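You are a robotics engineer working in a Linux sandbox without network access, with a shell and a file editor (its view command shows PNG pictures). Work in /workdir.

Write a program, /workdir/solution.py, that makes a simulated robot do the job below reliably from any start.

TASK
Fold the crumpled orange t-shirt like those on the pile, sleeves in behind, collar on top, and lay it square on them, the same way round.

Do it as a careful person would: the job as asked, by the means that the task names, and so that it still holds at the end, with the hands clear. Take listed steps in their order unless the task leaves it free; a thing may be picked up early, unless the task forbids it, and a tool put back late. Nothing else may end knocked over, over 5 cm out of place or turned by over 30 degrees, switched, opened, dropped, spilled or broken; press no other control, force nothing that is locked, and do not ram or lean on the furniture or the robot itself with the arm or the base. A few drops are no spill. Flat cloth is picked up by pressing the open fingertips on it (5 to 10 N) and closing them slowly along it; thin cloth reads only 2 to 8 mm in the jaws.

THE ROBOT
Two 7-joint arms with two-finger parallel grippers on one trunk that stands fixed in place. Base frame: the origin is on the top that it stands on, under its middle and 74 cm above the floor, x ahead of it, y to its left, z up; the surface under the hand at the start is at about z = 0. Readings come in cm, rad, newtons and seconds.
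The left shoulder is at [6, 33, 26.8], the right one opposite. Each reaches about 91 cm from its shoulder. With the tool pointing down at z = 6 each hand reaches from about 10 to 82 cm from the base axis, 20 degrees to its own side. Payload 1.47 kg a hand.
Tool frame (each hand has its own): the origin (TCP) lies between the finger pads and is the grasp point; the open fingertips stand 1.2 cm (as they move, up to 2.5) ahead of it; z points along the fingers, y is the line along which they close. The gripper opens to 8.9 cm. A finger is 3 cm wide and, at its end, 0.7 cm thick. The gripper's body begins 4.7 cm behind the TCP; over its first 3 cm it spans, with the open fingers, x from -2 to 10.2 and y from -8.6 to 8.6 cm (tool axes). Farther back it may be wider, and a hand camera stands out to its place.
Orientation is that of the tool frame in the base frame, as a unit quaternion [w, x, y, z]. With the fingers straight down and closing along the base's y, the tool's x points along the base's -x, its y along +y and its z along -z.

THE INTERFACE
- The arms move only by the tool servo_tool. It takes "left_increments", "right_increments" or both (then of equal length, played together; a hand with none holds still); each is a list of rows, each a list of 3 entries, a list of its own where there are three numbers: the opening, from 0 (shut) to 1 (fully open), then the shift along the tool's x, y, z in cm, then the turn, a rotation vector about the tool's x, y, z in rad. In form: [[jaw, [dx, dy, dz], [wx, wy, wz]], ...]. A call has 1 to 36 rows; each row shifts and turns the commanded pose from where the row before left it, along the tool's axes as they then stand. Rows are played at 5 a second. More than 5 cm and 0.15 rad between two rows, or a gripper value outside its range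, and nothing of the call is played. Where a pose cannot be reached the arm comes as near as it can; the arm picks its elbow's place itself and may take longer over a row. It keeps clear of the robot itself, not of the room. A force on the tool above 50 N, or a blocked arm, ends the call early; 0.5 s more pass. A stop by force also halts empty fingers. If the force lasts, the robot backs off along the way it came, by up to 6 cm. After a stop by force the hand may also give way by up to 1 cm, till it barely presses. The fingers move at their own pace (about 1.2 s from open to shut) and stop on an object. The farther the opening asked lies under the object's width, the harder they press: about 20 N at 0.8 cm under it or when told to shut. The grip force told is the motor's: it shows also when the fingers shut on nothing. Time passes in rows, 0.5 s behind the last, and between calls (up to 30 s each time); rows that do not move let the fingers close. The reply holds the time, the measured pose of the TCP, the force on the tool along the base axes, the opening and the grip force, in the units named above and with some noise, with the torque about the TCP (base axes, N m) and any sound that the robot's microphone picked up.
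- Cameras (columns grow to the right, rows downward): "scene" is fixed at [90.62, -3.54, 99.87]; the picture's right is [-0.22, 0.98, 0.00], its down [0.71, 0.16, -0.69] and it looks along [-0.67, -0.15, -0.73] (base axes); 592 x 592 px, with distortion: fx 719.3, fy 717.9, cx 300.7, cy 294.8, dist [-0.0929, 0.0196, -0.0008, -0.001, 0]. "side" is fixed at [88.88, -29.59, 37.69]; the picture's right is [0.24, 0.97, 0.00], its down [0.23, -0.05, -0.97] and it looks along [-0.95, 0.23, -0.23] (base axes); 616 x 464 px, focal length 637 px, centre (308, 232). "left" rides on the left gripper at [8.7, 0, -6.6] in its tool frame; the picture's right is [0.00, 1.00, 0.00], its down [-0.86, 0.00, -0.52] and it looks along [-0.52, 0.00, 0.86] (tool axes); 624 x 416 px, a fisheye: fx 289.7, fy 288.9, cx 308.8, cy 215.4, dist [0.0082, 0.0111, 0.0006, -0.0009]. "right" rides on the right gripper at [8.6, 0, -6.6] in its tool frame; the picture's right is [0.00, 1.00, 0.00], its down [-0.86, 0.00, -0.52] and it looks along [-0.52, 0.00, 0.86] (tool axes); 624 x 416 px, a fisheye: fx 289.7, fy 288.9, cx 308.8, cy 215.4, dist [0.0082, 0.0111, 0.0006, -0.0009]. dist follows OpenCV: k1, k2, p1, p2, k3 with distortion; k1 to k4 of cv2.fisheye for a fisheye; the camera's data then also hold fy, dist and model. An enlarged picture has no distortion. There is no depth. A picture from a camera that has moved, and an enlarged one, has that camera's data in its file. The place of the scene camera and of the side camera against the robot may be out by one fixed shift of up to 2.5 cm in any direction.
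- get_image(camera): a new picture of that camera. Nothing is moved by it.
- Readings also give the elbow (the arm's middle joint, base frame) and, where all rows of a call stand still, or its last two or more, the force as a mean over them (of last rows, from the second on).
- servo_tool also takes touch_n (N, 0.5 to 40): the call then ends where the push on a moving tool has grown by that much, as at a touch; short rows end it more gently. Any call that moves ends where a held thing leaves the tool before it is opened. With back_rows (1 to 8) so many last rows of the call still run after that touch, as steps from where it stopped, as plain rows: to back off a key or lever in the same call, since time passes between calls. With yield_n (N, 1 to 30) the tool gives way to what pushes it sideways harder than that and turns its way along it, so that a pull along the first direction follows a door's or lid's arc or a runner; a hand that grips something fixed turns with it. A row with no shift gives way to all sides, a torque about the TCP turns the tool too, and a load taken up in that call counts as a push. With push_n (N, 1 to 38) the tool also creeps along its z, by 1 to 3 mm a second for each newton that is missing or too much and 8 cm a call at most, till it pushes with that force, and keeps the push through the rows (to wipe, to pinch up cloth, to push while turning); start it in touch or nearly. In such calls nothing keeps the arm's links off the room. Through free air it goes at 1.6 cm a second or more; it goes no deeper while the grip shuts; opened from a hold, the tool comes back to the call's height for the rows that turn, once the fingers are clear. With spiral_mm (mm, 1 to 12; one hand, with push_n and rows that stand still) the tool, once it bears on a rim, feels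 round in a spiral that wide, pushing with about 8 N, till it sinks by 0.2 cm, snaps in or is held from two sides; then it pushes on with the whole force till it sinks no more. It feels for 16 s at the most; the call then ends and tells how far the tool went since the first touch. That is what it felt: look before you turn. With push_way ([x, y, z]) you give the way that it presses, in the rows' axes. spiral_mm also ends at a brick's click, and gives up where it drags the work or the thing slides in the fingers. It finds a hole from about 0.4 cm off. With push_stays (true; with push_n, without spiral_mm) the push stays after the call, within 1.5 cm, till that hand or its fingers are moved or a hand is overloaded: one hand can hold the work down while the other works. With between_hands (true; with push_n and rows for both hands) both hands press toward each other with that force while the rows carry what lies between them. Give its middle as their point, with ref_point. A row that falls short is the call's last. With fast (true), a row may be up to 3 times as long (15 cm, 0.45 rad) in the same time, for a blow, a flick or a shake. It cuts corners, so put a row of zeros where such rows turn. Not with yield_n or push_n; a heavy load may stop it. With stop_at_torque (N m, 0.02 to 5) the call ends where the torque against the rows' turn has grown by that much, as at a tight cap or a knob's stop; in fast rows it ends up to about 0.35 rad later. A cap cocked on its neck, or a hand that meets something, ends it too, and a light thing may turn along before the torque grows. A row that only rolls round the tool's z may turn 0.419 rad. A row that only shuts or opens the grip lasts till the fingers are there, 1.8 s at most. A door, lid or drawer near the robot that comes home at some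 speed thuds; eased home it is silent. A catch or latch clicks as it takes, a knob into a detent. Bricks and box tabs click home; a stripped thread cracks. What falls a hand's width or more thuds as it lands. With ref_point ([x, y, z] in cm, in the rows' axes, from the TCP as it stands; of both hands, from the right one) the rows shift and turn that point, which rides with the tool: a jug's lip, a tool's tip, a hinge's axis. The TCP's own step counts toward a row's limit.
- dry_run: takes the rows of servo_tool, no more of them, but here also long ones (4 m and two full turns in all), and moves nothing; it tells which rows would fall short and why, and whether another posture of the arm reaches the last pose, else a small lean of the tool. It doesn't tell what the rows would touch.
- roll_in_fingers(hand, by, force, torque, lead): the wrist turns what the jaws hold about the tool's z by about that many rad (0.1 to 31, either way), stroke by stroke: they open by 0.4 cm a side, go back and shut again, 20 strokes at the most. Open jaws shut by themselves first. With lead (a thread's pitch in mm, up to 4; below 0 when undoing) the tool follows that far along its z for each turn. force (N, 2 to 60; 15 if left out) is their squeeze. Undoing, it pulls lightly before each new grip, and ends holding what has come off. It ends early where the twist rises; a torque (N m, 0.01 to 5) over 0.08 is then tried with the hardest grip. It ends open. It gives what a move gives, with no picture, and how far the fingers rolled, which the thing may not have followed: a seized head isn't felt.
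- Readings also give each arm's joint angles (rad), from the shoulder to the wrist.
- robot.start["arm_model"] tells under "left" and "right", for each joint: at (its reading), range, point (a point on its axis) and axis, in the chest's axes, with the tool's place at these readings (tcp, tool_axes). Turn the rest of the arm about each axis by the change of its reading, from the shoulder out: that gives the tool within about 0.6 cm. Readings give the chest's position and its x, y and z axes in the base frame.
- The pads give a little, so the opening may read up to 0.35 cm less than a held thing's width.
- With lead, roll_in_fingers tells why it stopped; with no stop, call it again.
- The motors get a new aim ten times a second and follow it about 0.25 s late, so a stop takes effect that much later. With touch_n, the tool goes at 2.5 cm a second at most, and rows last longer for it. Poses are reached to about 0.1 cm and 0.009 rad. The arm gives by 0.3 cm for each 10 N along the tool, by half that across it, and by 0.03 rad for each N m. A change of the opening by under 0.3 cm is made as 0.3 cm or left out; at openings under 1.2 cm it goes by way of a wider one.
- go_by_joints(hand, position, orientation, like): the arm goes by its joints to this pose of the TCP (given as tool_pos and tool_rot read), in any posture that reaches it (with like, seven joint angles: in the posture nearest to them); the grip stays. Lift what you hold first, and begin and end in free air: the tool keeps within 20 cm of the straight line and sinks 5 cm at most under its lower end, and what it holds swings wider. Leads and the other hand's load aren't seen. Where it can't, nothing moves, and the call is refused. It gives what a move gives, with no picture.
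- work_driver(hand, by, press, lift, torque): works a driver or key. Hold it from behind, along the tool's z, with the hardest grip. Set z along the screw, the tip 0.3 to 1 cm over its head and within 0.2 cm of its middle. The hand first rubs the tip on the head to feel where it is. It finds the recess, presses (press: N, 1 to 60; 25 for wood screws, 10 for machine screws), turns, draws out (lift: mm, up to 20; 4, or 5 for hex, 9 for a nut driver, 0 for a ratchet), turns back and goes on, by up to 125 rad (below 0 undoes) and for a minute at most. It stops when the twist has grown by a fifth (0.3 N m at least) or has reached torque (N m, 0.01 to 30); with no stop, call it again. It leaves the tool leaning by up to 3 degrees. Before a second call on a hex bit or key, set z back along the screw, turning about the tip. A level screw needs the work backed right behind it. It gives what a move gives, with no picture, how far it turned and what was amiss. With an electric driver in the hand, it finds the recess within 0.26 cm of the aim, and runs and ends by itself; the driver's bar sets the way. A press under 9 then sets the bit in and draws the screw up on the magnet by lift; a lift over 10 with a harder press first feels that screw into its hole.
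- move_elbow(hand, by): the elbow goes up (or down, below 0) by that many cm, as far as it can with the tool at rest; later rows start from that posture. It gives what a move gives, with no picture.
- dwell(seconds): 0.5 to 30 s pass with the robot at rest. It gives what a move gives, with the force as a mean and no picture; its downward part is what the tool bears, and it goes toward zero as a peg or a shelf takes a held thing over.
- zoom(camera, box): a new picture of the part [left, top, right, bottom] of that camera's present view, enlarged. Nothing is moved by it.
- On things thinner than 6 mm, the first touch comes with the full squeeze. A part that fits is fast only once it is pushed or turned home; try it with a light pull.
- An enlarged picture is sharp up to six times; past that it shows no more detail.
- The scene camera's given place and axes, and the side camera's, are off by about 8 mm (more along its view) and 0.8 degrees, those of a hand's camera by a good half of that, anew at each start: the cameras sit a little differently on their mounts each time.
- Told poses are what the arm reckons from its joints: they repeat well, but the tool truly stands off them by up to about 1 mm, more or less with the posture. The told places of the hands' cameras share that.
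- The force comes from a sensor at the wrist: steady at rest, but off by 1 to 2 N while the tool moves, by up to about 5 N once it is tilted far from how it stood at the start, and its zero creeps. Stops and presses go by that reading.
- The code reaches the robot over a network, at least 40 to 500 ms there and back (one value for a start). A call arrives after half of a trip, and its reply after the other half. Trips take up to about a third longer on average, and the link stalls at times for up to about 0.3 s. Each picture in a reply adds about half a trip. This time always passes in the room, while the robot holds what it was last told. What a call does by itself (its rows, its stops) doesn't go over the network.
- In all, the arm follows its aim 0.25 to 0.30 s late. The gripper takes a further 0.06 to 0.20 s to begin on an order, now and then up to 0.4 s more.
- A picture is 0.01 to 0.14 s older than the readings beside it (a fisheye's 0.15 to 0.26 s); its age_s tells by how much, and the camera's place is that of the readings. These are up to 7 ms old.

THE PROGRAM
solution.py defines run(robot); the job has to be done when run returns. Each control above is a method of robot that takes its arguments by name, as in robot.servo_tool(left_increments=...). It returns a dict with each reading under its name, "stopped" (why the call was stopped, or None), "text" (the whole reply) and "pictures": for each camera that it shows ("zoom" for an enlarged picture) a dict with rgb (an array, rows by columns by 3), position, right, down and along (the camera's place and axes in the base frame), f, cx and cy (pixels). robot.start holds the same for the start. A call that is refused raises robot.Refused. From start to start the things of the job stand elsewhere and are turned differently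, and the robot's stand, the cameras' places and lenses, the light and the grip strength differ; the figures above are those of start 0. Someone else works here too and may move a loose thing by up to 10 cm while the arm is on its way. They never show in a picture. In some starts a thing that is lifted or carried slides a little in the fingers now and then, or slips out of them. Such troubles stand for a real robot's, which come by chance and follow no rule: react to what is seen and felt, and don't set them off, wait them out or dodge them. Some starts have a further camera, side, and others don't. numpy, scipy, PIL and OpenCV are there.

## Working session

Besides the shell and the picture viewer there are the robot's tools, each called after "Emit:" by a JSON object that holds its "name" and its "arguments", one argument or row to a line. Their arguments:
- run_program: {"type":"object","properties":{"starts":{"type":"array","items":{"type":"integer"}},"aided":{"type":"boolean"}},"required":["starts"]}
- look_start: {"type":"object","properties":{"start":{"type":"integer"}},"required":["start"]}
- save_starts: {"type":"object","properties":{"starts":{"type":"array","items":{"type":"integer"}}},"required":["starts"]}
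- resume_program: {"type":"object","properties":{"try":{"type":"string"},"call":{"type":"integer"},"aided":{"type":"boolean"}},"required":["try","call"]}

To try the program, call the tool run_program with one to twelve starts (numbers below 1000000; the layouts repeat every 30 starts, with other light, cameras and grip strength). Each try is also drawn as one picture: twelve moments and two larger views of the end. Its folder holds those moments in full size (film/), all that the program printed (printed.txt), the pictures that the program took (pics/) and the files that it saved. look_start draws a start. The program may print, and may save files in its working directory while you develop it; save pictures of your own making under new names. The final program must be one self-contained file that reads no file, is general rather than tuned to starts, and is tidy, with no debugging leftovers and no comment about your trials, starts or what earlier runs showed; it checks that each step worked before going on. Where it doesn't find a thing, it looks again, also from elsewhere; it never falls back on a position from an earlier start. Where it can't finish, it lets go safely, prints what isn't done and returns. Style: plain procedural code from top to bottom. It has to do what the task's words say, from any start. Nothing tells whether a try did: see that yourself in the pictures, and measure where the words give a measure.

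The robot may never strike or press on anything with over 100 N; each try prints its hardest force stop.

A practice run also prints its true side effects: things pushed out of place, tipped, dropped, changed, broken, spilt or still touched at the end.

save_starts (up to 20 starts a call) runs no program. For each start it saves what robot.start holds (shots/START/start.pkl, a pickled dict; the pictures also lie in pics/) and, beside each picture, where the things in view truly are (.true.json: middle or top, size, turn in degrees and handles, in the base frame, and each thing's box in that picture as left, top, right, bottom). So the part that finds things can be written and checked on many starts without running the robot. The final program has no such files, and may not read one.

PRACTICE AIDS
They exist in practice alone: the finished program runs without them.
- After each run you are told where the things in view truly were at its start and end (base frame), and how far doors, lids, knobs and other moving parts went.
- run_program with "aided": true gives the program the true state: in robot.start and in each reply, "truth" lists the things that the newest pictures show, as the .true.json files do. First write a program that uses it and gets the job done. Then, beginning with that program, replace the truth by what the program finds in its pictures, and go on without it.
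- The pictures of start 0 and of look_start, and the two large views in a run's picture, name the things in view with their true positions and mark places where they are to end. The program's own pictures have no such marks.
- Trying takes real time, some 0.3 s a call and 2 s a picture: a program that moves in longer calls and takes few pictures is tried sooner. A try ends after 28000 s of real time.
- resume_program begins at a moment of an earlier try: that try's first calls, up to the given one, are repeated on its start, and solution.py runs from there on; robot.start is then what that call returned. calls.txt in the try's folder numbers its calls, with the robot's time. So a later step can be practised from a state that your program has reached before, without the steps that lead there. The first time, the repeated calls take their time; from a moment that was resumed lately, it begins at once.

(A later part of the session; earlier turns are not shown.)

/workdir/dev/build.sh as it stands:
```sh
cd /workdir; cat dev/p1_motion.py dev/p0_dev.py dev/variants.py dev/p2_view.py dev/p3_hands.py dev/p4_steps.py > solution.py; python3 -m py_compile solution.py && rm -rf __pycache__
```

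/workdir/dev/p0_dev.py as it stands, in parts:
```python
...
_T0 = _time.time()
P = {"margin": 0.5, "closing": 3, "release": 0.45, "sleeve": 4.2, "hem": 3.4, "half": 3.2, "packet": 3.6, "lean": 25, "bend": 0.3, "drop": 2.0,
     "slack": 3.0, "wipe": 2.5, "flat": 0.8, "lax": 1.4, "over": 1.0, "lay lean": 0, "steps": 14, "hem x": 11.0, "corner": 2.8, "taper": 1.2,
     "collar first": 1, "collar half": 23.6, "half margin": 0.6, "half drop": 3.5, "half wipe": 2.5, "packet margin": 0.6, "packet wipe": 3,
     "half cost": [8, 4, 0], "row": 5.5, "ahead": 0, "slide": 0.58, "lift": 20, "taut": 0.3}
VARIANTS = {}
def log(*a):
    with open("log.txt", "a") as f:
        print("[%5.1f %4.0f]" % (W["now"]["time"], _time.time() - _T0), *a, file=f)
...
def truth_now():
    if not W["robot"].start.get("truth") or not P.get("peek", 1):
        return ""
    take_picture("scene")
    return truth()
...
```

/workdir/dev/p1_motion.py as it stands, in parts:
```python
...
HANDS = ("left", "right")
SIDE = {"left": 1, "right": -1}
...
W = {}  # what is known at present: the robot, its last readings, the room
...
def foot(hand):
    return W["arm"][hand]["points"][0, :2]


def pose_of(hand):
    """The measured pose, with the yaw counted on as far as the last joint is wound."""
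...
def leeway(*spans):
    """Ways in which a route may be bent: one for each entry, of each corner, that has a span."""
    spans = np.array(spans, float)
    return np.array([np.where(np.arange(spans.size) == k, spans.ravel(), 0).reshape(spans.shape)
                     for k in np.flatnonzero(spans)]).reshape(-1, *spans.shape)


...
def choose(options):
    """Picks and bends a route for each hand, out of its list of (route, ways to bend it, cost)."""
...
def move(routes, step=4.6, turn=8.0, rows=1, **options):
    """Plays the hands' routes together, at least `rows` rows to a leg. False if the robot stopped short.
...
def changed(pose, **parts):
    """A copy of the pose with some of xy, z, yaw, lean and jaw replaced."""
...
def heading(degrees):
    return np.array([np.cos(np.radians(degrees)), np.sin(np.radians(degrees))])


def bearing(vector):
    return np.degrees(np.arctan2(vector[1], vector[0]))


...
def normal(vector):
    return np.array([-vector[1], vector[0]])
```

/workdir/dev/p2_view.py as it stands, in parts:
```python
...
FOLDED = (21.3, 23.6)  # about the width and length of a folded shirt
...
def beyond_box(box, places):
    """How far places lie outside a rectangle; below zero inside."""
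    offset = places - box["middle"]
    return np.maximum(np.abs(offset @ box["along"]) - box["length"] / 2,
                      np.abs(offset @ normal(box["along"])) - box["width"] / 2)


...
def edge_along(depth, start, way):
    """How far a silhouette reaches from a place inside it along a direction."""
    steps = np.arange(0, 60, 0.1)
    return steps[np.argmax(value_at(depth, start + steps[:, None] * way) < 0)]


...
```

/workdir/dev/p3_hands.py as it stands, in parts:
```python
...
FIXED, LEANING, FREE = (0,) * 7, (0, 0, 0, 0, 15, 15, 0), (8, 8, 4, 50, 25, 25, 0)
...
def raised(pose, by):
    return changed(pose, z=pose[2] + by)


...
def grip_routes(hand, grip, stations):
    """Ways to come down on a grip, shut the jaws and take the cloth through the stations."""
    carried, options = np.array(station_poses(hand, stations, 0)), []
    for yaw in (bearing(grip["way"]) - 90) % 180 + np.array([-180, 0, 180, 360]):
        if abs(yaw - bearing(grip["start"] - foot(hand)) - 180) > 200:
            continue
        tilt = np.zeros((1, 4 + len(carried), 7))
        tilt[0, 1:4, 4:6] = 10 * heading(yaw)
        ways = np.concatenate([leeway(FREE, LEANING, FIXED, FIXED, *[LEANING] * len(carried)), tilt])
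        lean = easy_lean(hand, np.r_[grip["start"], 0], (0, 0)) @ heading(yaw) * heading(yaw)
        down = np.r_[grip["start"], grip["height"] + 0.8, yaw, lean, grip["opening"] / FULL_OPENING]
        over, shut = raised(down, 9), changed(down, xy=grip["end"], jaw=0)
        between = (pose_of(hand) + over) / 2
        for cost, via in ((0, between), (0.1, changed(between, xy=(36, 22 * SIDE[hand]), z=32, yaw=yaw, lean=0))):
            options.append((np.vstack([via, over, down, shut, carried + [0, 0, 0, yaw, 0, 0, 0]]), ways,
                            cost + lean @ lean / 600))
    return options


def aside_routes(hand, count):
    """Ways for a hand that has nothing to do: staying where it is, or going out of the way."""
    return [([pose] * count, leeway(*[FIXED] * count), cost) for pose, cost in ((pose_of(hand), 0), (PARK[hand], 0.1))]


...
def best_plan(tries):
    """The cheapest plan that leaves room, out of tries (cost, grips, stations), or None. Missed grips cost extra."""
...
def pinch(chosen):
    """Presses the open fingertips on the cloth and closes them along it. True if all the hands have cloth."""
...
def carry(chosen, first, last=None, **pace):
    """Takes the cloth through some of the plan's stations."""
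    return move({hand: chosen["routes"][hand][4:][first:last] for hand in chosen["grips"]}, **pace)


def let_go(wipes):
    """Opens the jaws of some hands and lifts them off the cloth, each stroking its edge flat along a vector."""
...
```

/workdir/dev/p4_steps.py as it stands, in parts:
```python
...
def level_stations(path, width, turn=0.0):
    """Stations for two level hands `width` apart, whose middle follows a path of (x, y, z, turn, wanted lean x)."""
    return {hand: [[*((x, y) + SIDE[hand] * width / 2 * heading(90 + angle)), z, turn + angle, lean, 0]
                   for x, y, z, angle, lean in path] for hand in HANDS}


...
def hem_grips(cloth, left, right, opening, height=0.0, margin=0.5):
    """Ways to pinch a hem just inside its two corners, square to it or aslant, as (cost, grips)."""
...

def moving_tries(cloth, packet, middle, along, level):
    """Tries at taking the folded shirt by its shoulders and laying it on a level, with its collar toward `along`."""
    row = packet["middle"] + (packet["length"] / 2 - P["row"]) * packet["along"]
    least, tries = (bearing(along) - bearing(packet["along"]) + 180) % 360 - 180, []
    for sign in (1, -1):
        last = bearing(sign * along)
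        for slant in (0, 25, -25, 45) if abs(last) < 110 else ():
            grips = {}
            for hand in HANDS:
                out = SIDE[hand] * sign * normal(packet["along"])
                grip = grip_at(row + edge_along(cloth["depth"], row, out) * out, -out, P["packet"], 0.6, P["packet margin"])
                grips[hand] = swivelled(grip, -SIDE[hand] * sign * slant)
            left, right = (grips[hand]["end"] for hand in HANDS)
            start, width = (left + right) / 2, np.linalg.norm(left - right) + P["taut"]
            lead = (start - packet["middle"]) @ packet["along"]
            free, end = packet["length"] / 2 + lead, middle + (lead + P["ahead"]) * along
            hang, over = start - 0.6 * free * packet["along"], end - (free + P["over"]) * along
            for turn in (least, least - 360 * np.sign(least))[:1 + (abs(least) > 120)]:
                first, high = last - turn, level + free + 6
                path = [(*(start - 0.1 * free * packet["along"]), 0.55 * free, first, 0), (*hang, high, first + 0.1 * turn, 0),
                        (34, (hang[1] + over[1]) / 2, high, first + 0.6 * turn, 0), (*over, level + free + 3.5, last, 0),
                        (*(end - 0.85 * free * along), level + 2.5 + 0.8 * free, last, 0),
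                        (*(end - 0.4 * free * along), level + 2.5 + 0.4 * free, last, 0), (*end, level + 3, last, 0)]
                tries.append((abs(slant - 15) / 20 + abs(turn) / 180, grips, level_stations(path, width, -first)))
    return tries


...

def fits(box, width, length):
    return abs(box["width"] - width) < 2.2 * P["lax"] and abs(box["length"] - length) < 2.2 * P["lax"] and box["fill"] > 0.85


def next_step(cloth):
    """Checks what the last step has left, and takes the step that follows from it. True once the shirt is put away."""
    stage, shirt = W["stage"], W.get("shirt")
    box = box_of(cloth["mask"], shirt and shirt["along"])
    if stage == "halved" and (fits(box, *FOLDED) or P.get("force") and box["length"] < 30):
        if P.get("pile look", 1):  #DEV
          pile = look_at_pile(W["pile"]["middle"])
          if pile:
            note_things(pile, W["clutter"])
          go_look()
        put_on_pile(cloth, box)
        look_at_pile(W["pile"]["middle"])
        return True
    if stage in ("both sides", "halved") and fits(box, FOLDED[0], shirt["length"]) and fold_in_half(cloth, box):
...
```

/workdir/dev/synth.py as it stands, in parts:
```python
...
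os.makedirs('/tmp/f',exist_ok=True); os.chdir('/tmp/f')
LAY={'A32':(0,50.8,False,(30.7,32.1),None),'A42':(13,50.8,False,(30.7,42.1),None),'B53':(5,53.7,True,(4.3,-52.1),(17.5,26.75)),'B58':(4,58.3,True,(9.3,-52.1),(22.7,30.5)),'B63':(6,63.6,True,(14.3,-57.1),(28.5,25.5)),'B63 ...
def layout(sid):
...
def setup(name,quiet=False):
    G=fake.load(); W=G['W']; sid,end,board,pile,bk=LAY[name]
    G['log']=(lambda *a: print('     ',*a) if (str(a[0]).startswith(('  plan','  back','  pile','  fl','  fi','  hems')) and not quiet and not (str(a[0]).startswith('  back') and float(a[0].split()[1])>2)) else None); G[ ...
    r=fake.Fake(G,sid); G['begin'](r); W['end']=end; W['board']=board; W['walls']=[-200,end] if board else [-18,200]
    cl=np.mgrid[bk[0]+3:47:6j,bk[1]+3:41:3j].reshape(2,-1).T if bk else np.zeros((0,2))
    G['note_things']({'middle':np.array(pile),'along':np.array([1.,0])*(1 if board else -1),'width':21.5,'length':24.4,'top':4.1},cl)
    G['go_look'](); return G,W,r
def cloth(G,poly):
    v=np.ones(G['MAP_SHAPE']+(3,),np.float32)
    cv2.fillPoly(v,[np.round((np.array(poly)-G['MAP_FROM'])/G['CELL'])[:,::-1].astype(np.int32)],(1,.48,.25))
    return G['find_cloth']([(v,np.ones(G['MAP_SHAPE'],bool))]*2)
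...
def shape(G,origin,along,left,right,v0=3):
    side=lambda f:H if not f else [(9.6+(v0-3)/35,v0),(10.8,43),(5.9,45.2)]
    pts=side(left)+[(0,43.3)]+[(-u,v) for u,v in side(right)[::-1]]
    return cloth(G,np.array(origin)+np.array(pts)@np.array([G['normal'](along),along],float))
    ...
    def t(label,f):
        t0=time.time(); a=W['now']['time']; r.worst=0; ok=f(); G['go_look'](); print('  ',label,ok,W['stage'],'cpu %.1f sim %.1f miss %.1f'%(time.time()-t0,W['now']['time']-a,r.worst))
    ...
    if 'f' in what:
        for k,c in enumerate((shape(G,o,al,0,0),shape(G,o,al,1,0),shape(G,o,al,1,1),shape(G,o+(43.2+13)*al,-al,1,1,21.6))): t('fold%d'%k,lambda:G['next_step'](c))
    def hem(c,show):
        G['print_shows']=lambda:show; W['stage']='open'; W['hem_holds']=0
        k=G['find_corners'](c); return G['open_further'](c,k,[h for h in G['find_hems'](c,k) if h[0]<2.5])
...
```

View /workdir/dev/b.png

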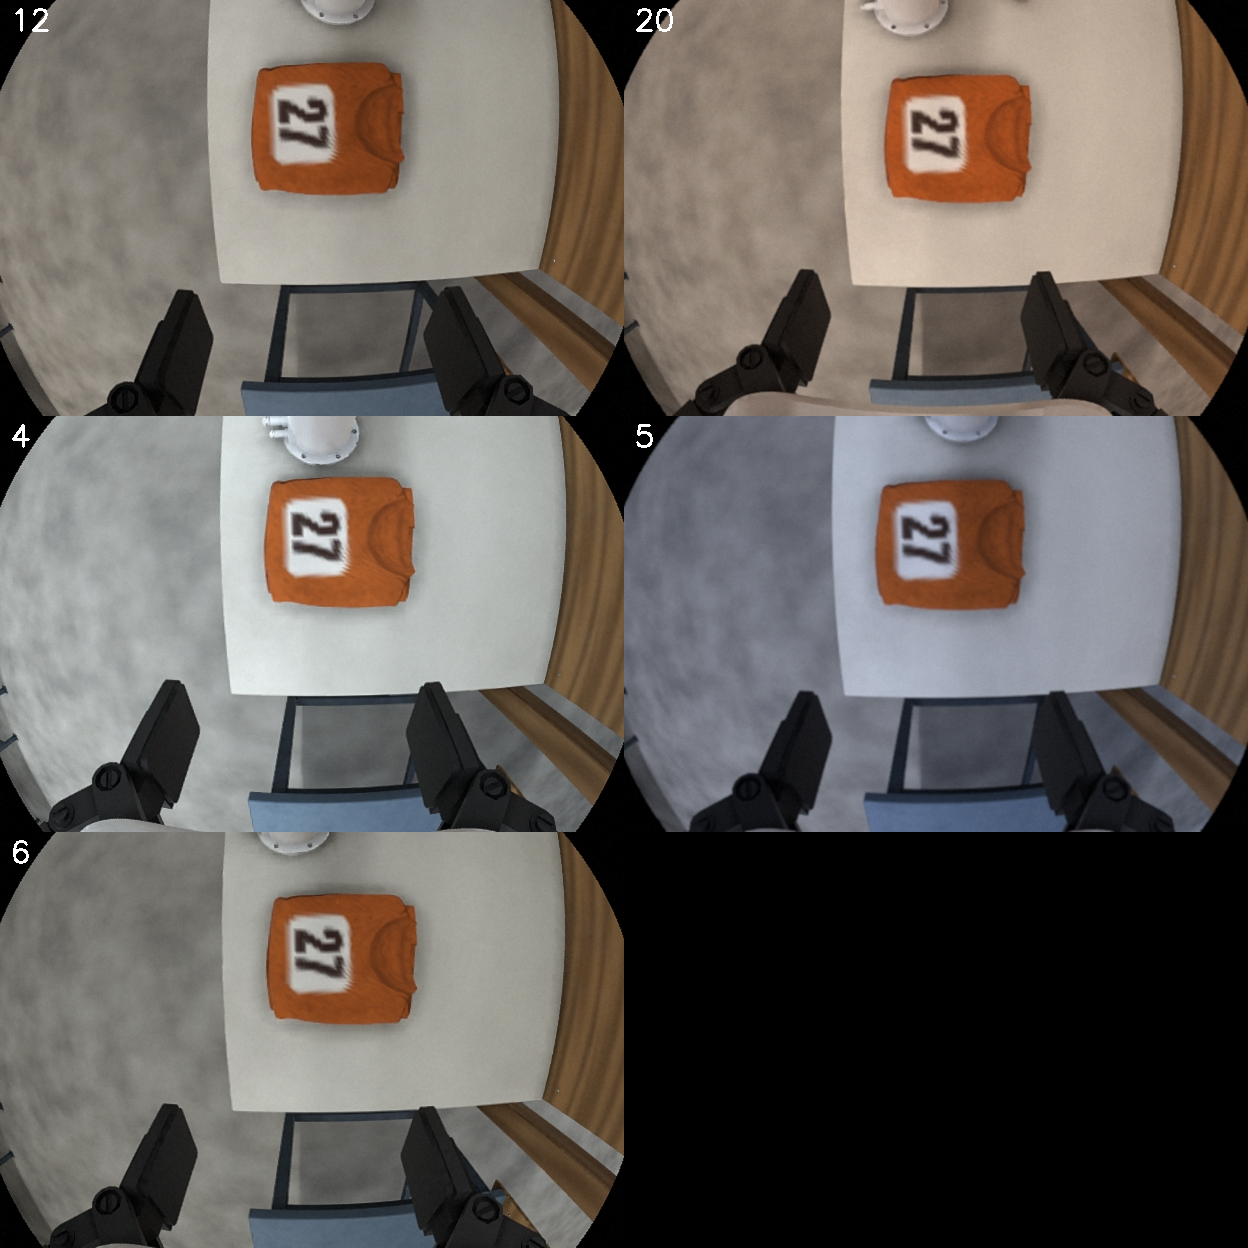

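```bash
cd /workdir; python3 - <<'EOF'
s=open('dev/p4_steps.py').read()
a=s.index('def moving_tries'); b=s.index('def fits(')
s=s[:a]+'''def moving_tries(cloth, packet, fold_at, along, level):
    """Tries at taking the folded shirt by the ends of its fold and laying it on a level, with the fold at a place."""
    edge = packet["middle"] - edge_along(cloth["depth"], packet["middle"], -packet["along"]) * packet["along"]
    sign, least = np.sign(along[0]), (bearing(along) - bearing(packet["along"]) + 180) % 360 - 180
    out, last, tries = sign * packet["width"] / 2 * normal(packet["along"]), bearing(sign * along), []
    free, end = FOLDED[1] - P["inset"], fold_at + P["inset"] * along
    for k, (_, grips) in enumerate(hem_grips(cloth, edge + out, edge - out, P["packet"], 0.8, P["packet margin"])):
        left, right = (grips[hand]["end"] for hand in HANDS)
        start, width = (left + right) / 2, np.linalg.norm(left - right) + P["taut"]
        hang, over = start + 0.4 * free * packet["along"], end + (free + P["over"]) * along
        hang[0] = max(hang[0], 27)
        for turn in (least, least - 360 * np.sign(least))[:1 + (abs(least) > 120)]:
            first, high = last - turn, level + free + 10
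            path = [(*(start + 0.1 * free * packet["along"]), 0.55 * free, first, 0), (*hang, high - 3, first + 0.1 * turn, 0),
                    (32, 0.75 * hang[1] + 0.25 * over[1], high, first + 0.7 * turn, 0), (*over, high - 2, last, 0),
                    (*over, level + free + 1, last, 0), (*(end + 0.85 * free * along), level + 2 + 0.8 * free, last, 0),
                    (*(end + 0.4 * free * along), level + 2.5 + 0.4 * free, last, 0), (*end, level + 3, last, 0)]
            stations = level_stations(path, width, -first)
            if abs(first) > 110:  # the arms cross, so one wrist leans toward the robot and the other away
                leans = {hand: -30 * SIDE[hand] * np.sign(first) * np.array([1, 0]) for hand in HANDS}
                grips = {hand: dict(grips[hand], lean=leans[hand]) for hand in HANDS}
                for hand in HANDS:
                    stations[hand][0][4:] = stations[hand][1][4:] = leans[hand]
            tries.append((P["packet cost"][k] + abs(turn) / 180, grips, stations))
    return tries


def put_on_pile(cloth, packet):
    """Lays the folded shirt on the pile and strokes its corners out. False if it can't be taken."""
    pile, packet = W["pile"], dict(packet, along=-packet["along"])
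    fold_at = pile["middle"] - pile["length"] / 2 * pile["along"]
    chosen = best_plan(moving_tries(cloth, packet, fold_at, pile["along"], pile["top"]))
    if chosen is None:
        return False
    if pinch(chosen) and carry(chosen, 0, 4, step=4):
        log("over pile", truth_now())  #DEV
        if carry(chosen, 4, step=2.5):
            move({hand: raised(pose_of(hand), -2) for hand in HANDS}, step=0.5, touch_n=2)
            log("on pile", truth_now())  #DEV
    turned = {hand: pose_of(hand)[3] - chosen["routes"][hand][3][3] for hand in HANDS}
    let_go({hand: -P["packet wipe"] * heading(bearing(chosen["grips"][hand]["way"]) + turned[hand]) for hand in HANDS})
    return True


def place_in_reach(pile):
    """Where to slide a pile that lies beside an arm, so that the other arm reaches it too; None if it does already."""
    side, ahead = np.sign(pile["middle"][1]), min(29, W["end"] - 26) - pile["middle"][0]
    if abs(pile["middle"][1]) < 44 or ahead < 3:
        return None
    for angle in (20, 15, 10, 5, 0):
        shift = ahead * np.array([1, -side * np.tan(np.radians(angle))])
        passing = foot(HANDS[int(side < 0)]) - np.linspace(0, 1, 12)[:, None] * shift
        if beyond_box(pile, passing).min() > 7.5:
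            break
    return pile["middle"] + shift


def slide_pile(goal):
    """Pushes the pile's lowest shirt with two open fingers, which takes the whole pile to a place."""
    pile = W["pile"]
    hand, other = HANDS if pile["middle"][1] > 0 else HANDS[::-1]
    shift = goal - pile["middle"]
    way = max((heading(bearing(pile["along"]) + turn) for turn in (0, 90, 180, 270)), key=lambda each: each @ shift)
    half = (pile["length"] if abs(way @ pile["along"]) > 0.7 else pile["width"]) / 2
    touch = pile["middle"] - half / (way @ shift) * (shift - 0.3 * (shift @ normal(way)) * normal(way)) - 1.4 * way
    options = []
    for yaw in bearing(way) % 180 + np.array([-180, 0, 180, 360]):
        down = np.r_[touch - 3 * way, 1.0, yaw, -P["push lean"] * way, 0.9]
        pushed = changed(down, xy=touch + shift)
        via = changed((pose_of(hand) + down) / 2, z=28)
        options.append(([via, raised(down, 14), down, changed(down, xy=touch), pushed, changed(down, xy=touch + shift - 2.5 * way),
                         changed(down, xy=touch + shift - 2.5 * way, z=14)],
                        leeway(FREE, LEANING, *[FIXED] * 4, LEANING), abs(yaw - pose_of(hand)[3]) / 200))
    things, W["things"] = W["things"], np.vstack([W["things"][9:], [200, 0, 0, 1]])
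    chosen = choose({hand: options, other: aside_routes(other, 7)})
    log("  plan slide %.1f" % chosen["room"], chosen["explain"], chosen["routes"][hand][2].round())  #DEV
    W["things"], routes = things, chosen["routes"]
    if chosen["room"] < 0 or not move({each: routes[each][:2] for each in HANDS}, step=9, turn=18, fast=True):
        return False
    pushed = move({hand: routes[hand][2]}, step=3) and move({hand: routes[hand][3:5]}, step=1.2)
    here = pose_of(hand)
    move({hand: [here + pose - routes[hand][4] for pose in routes[hand][5:]]})
    return pushed


'''+s[b:]
s=s.replace('''    if stage == "halved" and (fits(box, *FOLDED) or P.get("force") and box["length"] < 30):
''','''    if stage == "halved" and (fits(box, FOLDED[0], FOLDED[1] - 2) or P.get("force") and box["length"] < 30):
''')
open('dev/p4_steps.py','w').write(s)
s=open('dev/p3_hands.py').read()
s=s.replace('''np.r_[grip["start"], 0], (0, 0)) @ heading(yaw)''','''np.r_[grip["start"], 0], grip.get("lean", (0, 0))) @ heading(yaw)''')
s=s.replace('''        between = (pose_of(hand) + over) / 2
''','''        between = (pose_of(hand) + over) / 2
        between[:2] += 0.3 * np.asarray(grip.get("lean", 0))
''')
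open('dev/p3_hands.py','w').write(s)
s=open('dev/p0_dev.py').read()
s=s.replace('"row": 5.5, "ahead": 0,','"packet cost": [2, 0.5, 0], "inset": 2.0, "push lean": 12,').replace('"packet": 3.6','"packet": 3.0').replace('"packet margin": 0.6','"packet margin": 0.5').replace('"collar half": 23.6','"collar half": 26').replace('"over": 1.0','"over": 0.5')
open('dev/p0_dev.py','w').write(s)
s=open('dev/synth.py').read()
s=s.replace("(4.3,-52.1)","(4.3,-57.1)").replace("shape(G,o+(43.2+13)*al,-al,1,1,21.6)","shape(G,o+(43.2+8)*al,-al,1,1,21.6)")
s=s.replace("    def hem(c,show):",'''    if 'p' in what:
        home=W['pile']['middle']; goal=G['place_in_reach'](W['pile']); print(goal)
        if goal is not None:
            t('out',lambda:G['slide_pile'](goal)); G['note_things'](dict(W['pile'],middle=goal),W['clutter'])
        for sl in (4,9):
            c=shape(G,o+(43.2+sl)*al,-al,1,1,21.6); t('place%d'%sl,lambda:G['put_on_pile'](c,G['box_of'](c['mask'],al)))
        if goal is not None: t('back',lambda:G['slide_pile'](home))
    def hem(c,show):''')
open('dev/synth.py','w').write(s)
EOF
sh dev/build.sh; timeout 550 python3 dev/synth.py p 2>&1 | cut -c1-220
```

```text
A32 (np.float64(-45.0), np.float64(20.5))
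None
        plan ['left', 'right'] room 2.8 cost 0.7 it1 bend 2.2  tilts [2, 6]
        plan release 3.2 it0 bend 0.0 
   place4 True open cpu 0.5 sim 22.5 miss 0.0
        plan ['left', 'right'] room 2.4 cost 2.3 it2 bend 9.4  tilts [12, 15]
        plan ['left', 'right'] room 2.8 cost 1.9 it6 bend 8.3  tilts [13, 7]
        plan release 3.5 it0 bend 0.0 
   place9 True open cpu 1.3 sim 26.1 miss 0.0
A42 (np.float64(-45.0), np.float64(30.5))
None
        plan ['left', 'right'] room 2.4 cost 1.9 it2 bend 6.3  tilts [2, 3]
        plan release 5.0 it0 bend 0.0 
   place4 True open cpu 0.7 sim 27.9 miss 0.0
        plan ['left', 'right'] room 2.4 cost 2.5 it6 bend 11.4  tilts [13, 14]
        plan ['left', 'right'] room 2.1 cost 3.2 it2 bend 9.7 = 2.1@3 tilts [10, 6]
        plan release 4.7 it0 bend 0.0 
   place9 True open cpu 1.9 sim 23.9 miss 0.2
B53 (np.float64(-45.0), np.float64(22.45))
[ 27.7       -50.8299889]
        plan slide 2.3 it8 bend 6.0  [-12. -59.   1.   0. -12.   0.   1.]
   out True open cpu 0.7 sim 19.3 miss 0.1
        plan ['left', 'right'] room 2.6 cost 4.4 it5 bend 7.2  tilts [32, 18]
        plan ['left', 'right'] room -0.4 cost 10.8 it5 bend 10.9 Lwalls 1.3@4 Rreach -0.4@5 Rjoints 0.4@11 Rmast 0.1@2 = -0.4@3 tilts [36, 19]
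        plan ['left', 'right'] room -0.0 cost 9.8 it5 bend 16.9 = -0.0@2 tilts [28, 7]
        plan ['left', 'right'] room -5.2 cost 20.5 it4 bend 19.8 Lwalls -0.6@0 Rmast -5.2@2 = -3.0@1 tilts [16, 26]
        plan release 0.7 it1 bend 1.1 = 0.7@2
   place4 True open cpu 7.5 sim 26.3 miss 0.0
        plan ['left', 'right'] room 2.5 cost 3.9 it5 bend 6.6  tilts [33, 17]
        plan ['left', 'right'] room -4.5 cost 18.0 it4 bend 6.1 Lwalls 1.2@4 Rmast -0.2@2 = -4.5@1 tilts [12, 19]
        plan ['left', 'right'] room 0.2 cost 10.0 it7 bend 25.5 = 0.2@2 tilts [33, 6]
        plan ['left', 'right'] room -5.5 cost 19.2 it1 bend 1.8 Lmast 1.3@11 Lwalls 0.5@0 Rjoints 0.9@4 = -5.5@1 tilts [0, 12]
        plan release 0.5 it1 bend 0.9 = 0.5@2
   place9 True open cpu 8.2 sim 26.3 miss 0.1
        plan slide -0.2 it0 bend 0.0 Rwalls -0.2@1 [ 44. -49.   1.   0.  12.  -0.   1.]
   back False open cpu 1.1 sim 1.3 miss 0.0
B58 (np.float64(-40.5), np.float64(26.2))
[ 29.  -52.1]
        plan slide 1.5 it6 bend 5.2 Rjoints 1.5@5 Rself 1.5@5 [ -7. -52.   1. 180. -12.   0.   1.]
   out True open cpu 1.2 sim 14.5 miss 0.1
        plan ['left', 'right'] room 1.9 cost 5.7 it6 bend 4.7 = 1.9@11 tilts [33, 25]
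        plan ['left', 'right'] room 0.7 cost 9.0 it7 bend 14.0 = 0.7@11 tilts [42, 42]
        plan ['left', 'right'] room -1.6 cost 13.0 it6 bend 16.5 = -1.6@2 tilts [17, 3]
        plan ['left', 'right'] room -4.4 cost 18.8 it5 bend 17.2 Rjoints 0.3@11 = -4.4@2 tilts [28, 28]
        plan ['left', 'right'] room -2.1 cost 15.9 it6 bend 26.8 Ljoints -0.3@1 = -2.1@2 tilts [8, 6]
        plan ['left', 'right'] room -5.8 cost 21.9 it4 bend 12.9 Lwalls -3.1@0 Rjoints -1.6@4 = -5.8@1 tilts [1, 12]
        plan release -0.4 it1 bend 0.8 = -0.4@2
   place4 True open cpu 13.4 sim 28.3 miss 0.1
        plan ['left', 'right'] room 2.1 cost 4.8 it5 bend 5.8 = 2.1@1 tilts [34, 23]
        plan ['left', 'right'] room 2.1 cost 6.1 it7 bend 18.5 = 2.1@11 tilts [24, 50]
        plan ['left', 'right'] room 0.5 cost 9.9 it8 bend 27.8 = 0.5@1 tilts [35, 9]
        plan ['left', 'right'] room -5.3 cost 19.5 it3 bend 6.5 Rreach 1.8@1 Rmast 0.1@4 = -5.3@1 tilts [6, 17]
        plan ['left', 'right'] room -3.6 cost 19.4 it6 bend 31.1 Lreach -1.9@1 Ljoints 0.9@4 = -3.6@1 tilts [5, 14]
        plan ['left', 'right'] room -5.4 cost 20.9 it4 bend 10.6 Rjoints -1.0@4 = -5.4@1 tilts [6, 4]
        plan release -0.9 it2 bend 3.6 Ljoints -0.9@3 Lmast 1.2@2 = -0.3@2
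        back -14.9 it3 bend 8.7 Lreach -1.3@0 Ljoints -14.9@2 Lself 1.1@2 = 1.9@0
   place9 True open cpu 10.7 sim 27.3 miss 1.1
        plan slide -14.9 it0 bend 0.0 Ljoints -14.9@0 Lself 1.2@0 Rjoints -14.8@3 [ 46. -52.   1. 360.  12.  -0.   1.]
        back -6.0 it2 bend 5.7 Lreach -6.0@1 Ljoints -1.4@0 Lwalls 0.4@1
   back False open cpu 0.6 sim 2.5 miss 3.2
B63 (np.float64(-45.0), np.float64(21.2))
[ 29.         -51.74963756]
        plan slide 2.7 it1 bend 0.4  [ -2. -60.   1. 180. -12.   0.   1.]
   out True open cpu 0.2 sim 14.3 miss 0.2
        plan ['left', 'right'] room 2.1 cost 5.1 it4 bend 4.1 = 2.1@1 tilts [33, 20]
        plan ['left', 'right'] room 2.4 cost 5.5 it6 bend 12.9  tilts [43, 45]
        plan ['left', 'right'] room 1.3 cost 7.4 it6 bend 17.4 = 1.3@1 tilts [29, 5]
        plan ['left', 'right'] room -2.4 cost 15.2 it6 bend 19.7 Lreach 1.9@4 Rjoints 0.5@11 = -2.4@2 tilts [5, 20]
        plan ['left', 'right'] room -1.2 cost 14.8 it8 bend 32.3 Lreach 1.3@8 Ljoints 2.2@1 = -1.2@3 tilts [4, 7]
        plan ['left', 'right'] room -5.6 cost 21.7 it5 bend 13.9 Ljoints 1.9@11 Lmast 1.6@11 Rjoints -1.6@4 = -5.6@1 tilts [2, 10]
        plan release 0.6 it1 bend 1.2 = 0.6@2
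   place4 True open cpu 12.2 sim 26.7 miss 0.1
        plan ['left', 'right'] room 2.4 cost 4.3 it5 bend 4.2  tilts [34, 18]
        plan ['left', 'right'] room 1.9 cost 6.8 it5 bend 14.3 Rjoints 1.9@11 = 1.9@0 tilts [41, 43]
        plan ['left', 'right'] room 2.1 cost 6.1 it7 bend 21.5 = 2.1@3 tilts [43, 19]
        plan ['left', 'right'] room -5.2 cost 20.4 it4 bend 14.0 Rreach 0.2@1 Rmast -0.2@3 = -5.2@1 tilts [23, 30]
        plan release -1.3 it2 bend 3.9 Ljoints -1.3@3 Lmast 1.0@3 = -0.4@2
        back -17.2 it2 bend 8.3 Lreach -7.0@0 Ljoints -17.2@2 Lself 0.7@2 Lmast 1.4@0 = 1.8@0
   place9 True open cpu 5.0 sim 27.7 miss 2.4
        plan slide -15.0 it0 bend 0.0 Ljoints -15.0@2 Lself 0.7@1 Rjoints -15.0@5 [ 46. -49.   1. 360.  12.  -0.   1.]
        back -1.0 it1 bend 2.4 Lreach -1.0@1 Lself 1.9@0
   back False open cpu 0.6 sim 1.9 miss 1.4
B63b (np.float64(-40.5), np.float64(27.400000000000002))
[ 29.  -52.1]
        plan slide 1.5 it7 bend 9.0 Rjoints 1.5@5 Rself 1.5@5 [ -2. -52.   1. 180. -12.   0.   1.]
   out True open cpu 1.2 sim 13.7 miss 0.2
        plan ['left', 'right'] room 2.2 cost 5.2 it4 bend 6.7  tilts [34, 20]
        plan ['left', 'right'] room 2.6 cost 5.2 it5 bend 13.4  tilts [36, 46]
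        plan ['left', 'right'] room -0.4 cost 11.3 it8 bend 23.7 Lmast 1.9@10 = -0.4@3 tilts [30, 15]
        plan ['left', 'right'] room -5.4 cost 20.7 it3 bend 13.9 Rreach -2.0@5 = -5.4@1 tilts [8, 20]
        plan ['left', 'right'] room -2.5 cost 17.4 it7 bend 33.5 Ljoints 1.5@4 = -2.5@1 tilts [2, 16]
        plan ['left', 'right'] room -5.3 cost 20.5 it2 bend 8.9 Ljoints 1.8@11 Rjoints -3.3@4 = -5.3@1 tilts [7, 2]
        plan release 2.0 it0 bend 0.0 = 2.0@2
   place4 True open cpu 13.1 sim 27.3 miss 0.0
        plan ['left', 'right'] room 2.0 cost 5.6 it3 bend 6.5 = 2.0@3 tilts [33, 20]
        plan ['left', 'right'] room 2.9 cost 4.4 it6 bend 10.9  tilts [38, 44]
        plan ['left', 'right'] room 1.0 cost 8.5 it6 bend 20.9 = 1.0@1 tilts [35, 12]
        plan ['left', 'right'] room -4.9 cost 19.1 it4 bend 11.1 Lwalls 0.7@0 Rjoints 1.4@11 = -4.9@2 tilts [17, 19]
        plan release 1.5 it0 bend 0.0 = 1.5@2
   place9 True open cpu 8.0 sim 26.9 miss 0.0
        plan slide 4.9 it0 bend 0.0  [ 46. -52.   1. 180.  12.  -0.   1.]
   back True open cpu 0.2 sim 13.3 miss 0.0
```

```bash
cd /workdir; cat > /tmp/q.py <<'EOF'
import sys,numpy as np
sys.path.insert(0,'/workdir/dev'); from synth import *
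np.set_printoptions(linewidth=200,suppress=True)
name=sys.argv[1]; G,W,r=setup(name); print(W['arm']['left']['range'].round(2).tolist())
path=G['long_path'](); al=G['heading'](path[2][3]); o=np.array(path[2][:2])-3.5*al
G['note_things'](dict(W['pile'],middle=np.array(eval(sys.argv[2]),float)),W['clutter'])
c=shape(G,o+(43.2+9)*al,-al,1,1,21.6)
G['note_reply']=lambda p=None:print('   >',*[f"{h[0]} {G['pose_of'](h).round().astype(int)} {G['joints'](h).round(1)}" for h in G['HANDS']])
G['put_on_pile'](c,G['box_of'](c['mask'],al)); G['go_look']()
EOF
python3 /tmp/q.py B58 "(29,-52)"; python3 /tmp/q.py B58 "(30,-43)"; python3 /tmp/q.py B53 "(28,-43)"
```

```text
[[-3.05, 3.05], [-2.02, 2.06], [-3.05, 3.05], [-0.05, 3.16], [-3.05, 3.05], [-1.66, 3.11], [-3.05, 3.05]]
        plan ['left', 'right'] room 2.3 cost 4.7 it4 bend 8.3  tilts [33, 16]
        plan ['left', 'right'] room 2.5 cost 5.4 it5 bend 18.4  tilts [28, 49]
        plan ['left', 'right'] room -2.8 cost 14.6 it4 bend 9.8 = -2.8@3 tilts [12, 6]
        plan ['left', 'right'] room -6.4 cost 21.2 it1 bend 2.6 = -6.4@4 tilts [9, 17]
        plan ['left', 'right'] room -1.2 cost 13.4 it5 bend 20.9 Ljoints 1.3@4 = -1.2@1 tilts [2, 14]
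        plan ['left', 'right'] room -5.4 cost 21.6 it5 bend 17.2 Rjoints 0.4@11 = -5.4@4 tilts [2, 9]
   > l [ 37  -9  11 215 -35 -20   0] [ 0.9  0.4  0.4  1.9 -0.9  1.2  2.4] r [ 37   9  11 325  10  -7   0] [ 0.6  0.3  0.3  2.   0.2  0.9 -1.8]
   > l [ 37  -9   2 215 -28 -19   0] [ 0.8  0.6  0.4  1.9 -0.9  1.1  2.4] r [ 37   9   2 325  14 -10   0] [ 0.6  0.5  0.3  2.   0.2  0.7 -1.9]
   > l [ 37  -9   2 215 -28 -19   0] [ 0.8  0.6  0.4  1.9 -0.9  1.1  2.4] r [ 37   9   2 325  14 -10   0] [ 0.6  0.5  0.3  2.   0.2  0.7 -1.9]
   > l [ 36  -7   2 215 -28 -19   0] [ 0.8  0.5  0.4  2.  -0.9  1.1  2.4] r [ 36   7   2 325  14 -10   0] [ 0.5  0.4  0.3  2.1  0.3  0.7 -1.9]
   > l [ 41 -45  34  35 -21  50   0] [ 1.1  0.7  0.1  1.1 -0.1  0.4 -1.4] r [ 41 -59  34 145  -1  -1   0] [-0.  -0.2 -0.6  1.8 -0.1  1.5  0. ]
   > l [ 19 -45   7  35  18  18   0] [ 1.2  1.4  0.3  0.3  0.1  1.2 -1.3] r [ 19 -59   7 145   2  -6   0] [-0.3 -0.4 -0.9  2.7 -0.4  0.9 -0.2]
   > l [ 19 -45   5  35  18  18   0] [ 1.2  1.4  0.3  0.4  0.1  1.2 -1.3] r [ 19 -59   5 145   2  -6   0] [-0.2 -0.3 -0.9  2.7 -0.4  0.8 -0.2]
        plan release -0.9 it1 bend 0.7 Ljoints -0.9@3 = 0.6@2
   > l [ 17 -42  13  35  25  15   0] [ 1.2  1.3  0.4  0.3  0.1  1.4 -1.3] r [ 17 -62  13 145   6 -15   0] [-0.2 -0.3 -1.   2.4 -0.3  1.2 -0.4]
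        back -25.9 it0 bend 0.0 Lreach -25.9@0 Ljoints -21.0@2 Lself 0.7@2
   > l [36 15 44  0 16  0  1] [ 0.4  1.1  0.1 -0.6  0.3  3.  -2.4] r [ 36 -15  44 360  16   0   1] [ 1.1 -0.1 -0.6  1.5  0.1  2.  -2.6]
[[-3.05, 3.05], [-2.02, 2.06], [-3.05, 3.05], [-0.05, 3.16], [-3.05, 3.05], [-1.66, 3.11], [-3.05, 3.05]]
        plan ['left', 'right'] room 2.5 cost 3.8 it4 bend 4.2  tilts [33, 18]
        plan ['left', 'right'] room 1.6 cost 6.7 it7 bend 15.4 = 1.6@2 tilts [36, 48]
        plan ['left', 'right'] room -2.8 cost 14.7 it4 bend 9.3 = -2.8@3 tilts [11, 6]
        plan ['left', 'right'] room -2.5 cost 15.8 it5 bend 25.9 Lwalls 0.7@0 Rreach -0.0@1 Rmast -2.5@4 = -1.7@1 tilts [30, 39]
   > l [ 37  -9  11 215 -31 -14   0] [ 0.8  0.3  0.4  2.  -0.9  1.1  2.3] r [ 37   9  11 325  13  -7   0] [ 0.5  0.3  0.3  1.9  0.2  1.  -1.8]
   > l [ 37  -9   2 215 -27 -19   0] [ 0.8  0.6  0.4  1.9 -0.9  1.1  2.4] r [ 37   9   2 325  15 -10   0] [ 0.5  0.5  0.3  2.   0.2  0.7 -1.9]
   > l [ 37  -9   2 215 -27 -19   0] [ 0.8  0.6  0.4  1.9 -0.9  1.1  2.4] r [ 37   9   2 325  15 -10   0] [ 0.5  0.5  0.3  2.   0.2  0.7 -1.9]
   > l [ 36  -7   2 215 -27 -19   0] [ 0.8  0.5  0.4  2.  -0.9  1.   2.4] r [ 36   7   2 325  15 -10   0] [ 0.5  0.5  0.3  2.1  0.3  0.7 -1.9]
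   > l [ 42 -36  34  35 -15  35   0] [ 1.1  0.5 -0.   1.2  0.1  0.7 -1.5] r [ 42 -50  34 145   0   0   0] [-0.  -0.3 -0.3  1.9 -0.1  1.5  0.2]
   > l [ 20 -36   7  35  13   4   0] [ 1.2  1.   0.1  1.   0.2  1.2 -1.3] r [ 20 -50   7 145   7  -7   0] [-0.3 -0.6 -0.6  2.9 -0.4  1.   0.1]
   > l [ 20 -36   5  35  13   4   0] [ 1.2  1.   0.1  1.   0.2  1.2 -1.3] r [ 20 -50   5 145   7  -7   0] [-0.3 -0.5 -0.6  2.9 -0.4  0.9  0. ]
        plan release 0.2 it1 bend 1.0 = 0.2@2
   > l [ 18 -33  13  35  25  -2   0] [ 1.2  1.1  0.2  0.6  0.2  1.6 -1.3] r [ 18 -53  13 145  12 -11   0] [-0.3 -0.6 -0.6  2.7 -0.3  1.3 -0. ]
   > l [36 15 44  0 16  0  1] [ 0.6 -0.1 -0.1  1.4  0.1  2.  -2.6] r [ 36 -15  44 360  16   0   1] [ 1.1 -0.1 -0.6  1.5  0.1  2.  -2.6]
[[-3.05, 3.05], [-2.02, 2.06], [-3.05, 3.05], [-0.05, 3.16], [-3.05, 3.05], [-1.66, 3.11], [-3.05, 3.05]]
        plan ['left', 'right'] room 1.9 cost 4.9 it5 bend 5.6 = 1.9@2 tilts [33, 16]
        plan ['left', 'right'] room -4.3 cost 17.7 it3 bend 9.1 Lwalls 0.9@0 Rreach 1.8@1 Rjoints 0.0@11 = -4.3@1 tilts [6, 17]
        plan ['left', 'right'] room 0.1 cost 9.8 it8 bend 19.1 Lmast 1.9@11 = 0.1@2 tilts [20, 0]
        plan ['left', 'right'] room -4.4 cost 17.9 it2 bend 10.0 Rmast -3.8@4 = -4.4@1 tilts [3, 17]
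        plan ['left', 'right'] room -1.0 cost 14.0 it8 bend 30.2 Ljoints 1.8@4 Rwalls 1.5@6 = -1.0@2 tilts [0, 11]
        plan ['left', 'right'] room -5.3 cost 21.1 it4 bend 14.8 Lwalls 2.2@0 Rjoints -0.7@11 = -5.3@1 tilts [13, 6]
   > l [ 36 -11  11 212 -29 -18   0] [ 0.8  0.4  0.5  1.9 -0.9  1.2  2.3] r [ 37   6  11 322  13  -3   0] [ 0.7  0.3  0.1  1.9  0.2  1.  -1.8]
   > l [ 36 -11   2 212 -29 -18   0] [ 0.8  0.6  0.4  1.9 -1.   1.1  2.4] r [ 37   6   2 322  13 -10   0] [ 0.7  0.4  0.1  2.1  0.4  0.7 -2. ]
   > l [ 36 -11   2 212 -29 -18   0] [ 0.8  0.6  0.4  1.9 -1.   1.1  2.4] r [ 37   6   2 322  13 -10   0] [ 0.7  0.4  0.1  2.1  0.4  0.7 -2. ]
   > l [ 35 -10   2 212 -29 -18   0] [ 0.8  0.6  0.4  1.9 -1.   1.1  2.4] r [ 36   5   2 322  13 -10   0] [ 0.7  0.4  0.1  2.2  0.4  0.7 -2. ]
   > l [ 40 -36  34  35 -20  30   0] [ 1.   0.5  0.2  1.2 -0.2  0.8 -1.3] r [ 40 -50  34 145   0   0   0] [ 0.1 -0.4 -0.5  2.  -0.2  1.5  0.3]
   > l [ 18 -36   7  35  16  -1   0] [ 1.2  1.2  0.3  0.6 -0.   1.4 -1.2] r [ 18 -50   7 145   0 -11   0] [-0.3 -0.8 -0.9  2.9 -0.6  1.1  0. ]
   > l [ 18 -36   5  35  16  -1   0] [ 1.2  1.2  0.3  0.7 -0.   1.4 -1.2] r [ 18 -50   5 145   0 -11   0] [-0.3 -0.7 -0.9  2.9 -0.6  1.   0. ]
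        plan release -0.3 it0 bend 0.0 = -0.3@5
   > l [ 16 -33  13  35  16  -1   0] [ 1.2  0.9  0.3  0.9  0.   1.4 -1.2] r [ 16 -53  13 145   0 -11   0] [-0.3 -0.9 -0.8  2.8 -0.5  1.3 -0.1]
   > l [36 15 44  0 16  0  1] [ 0.5 -0.1 -0.1  1.4  0.1  2.  -2.7] r [ 36 -15  44 360  16   0   1] [ 1.4 -0.2 -0.9  1.5  0.   2.  -2.5]
```

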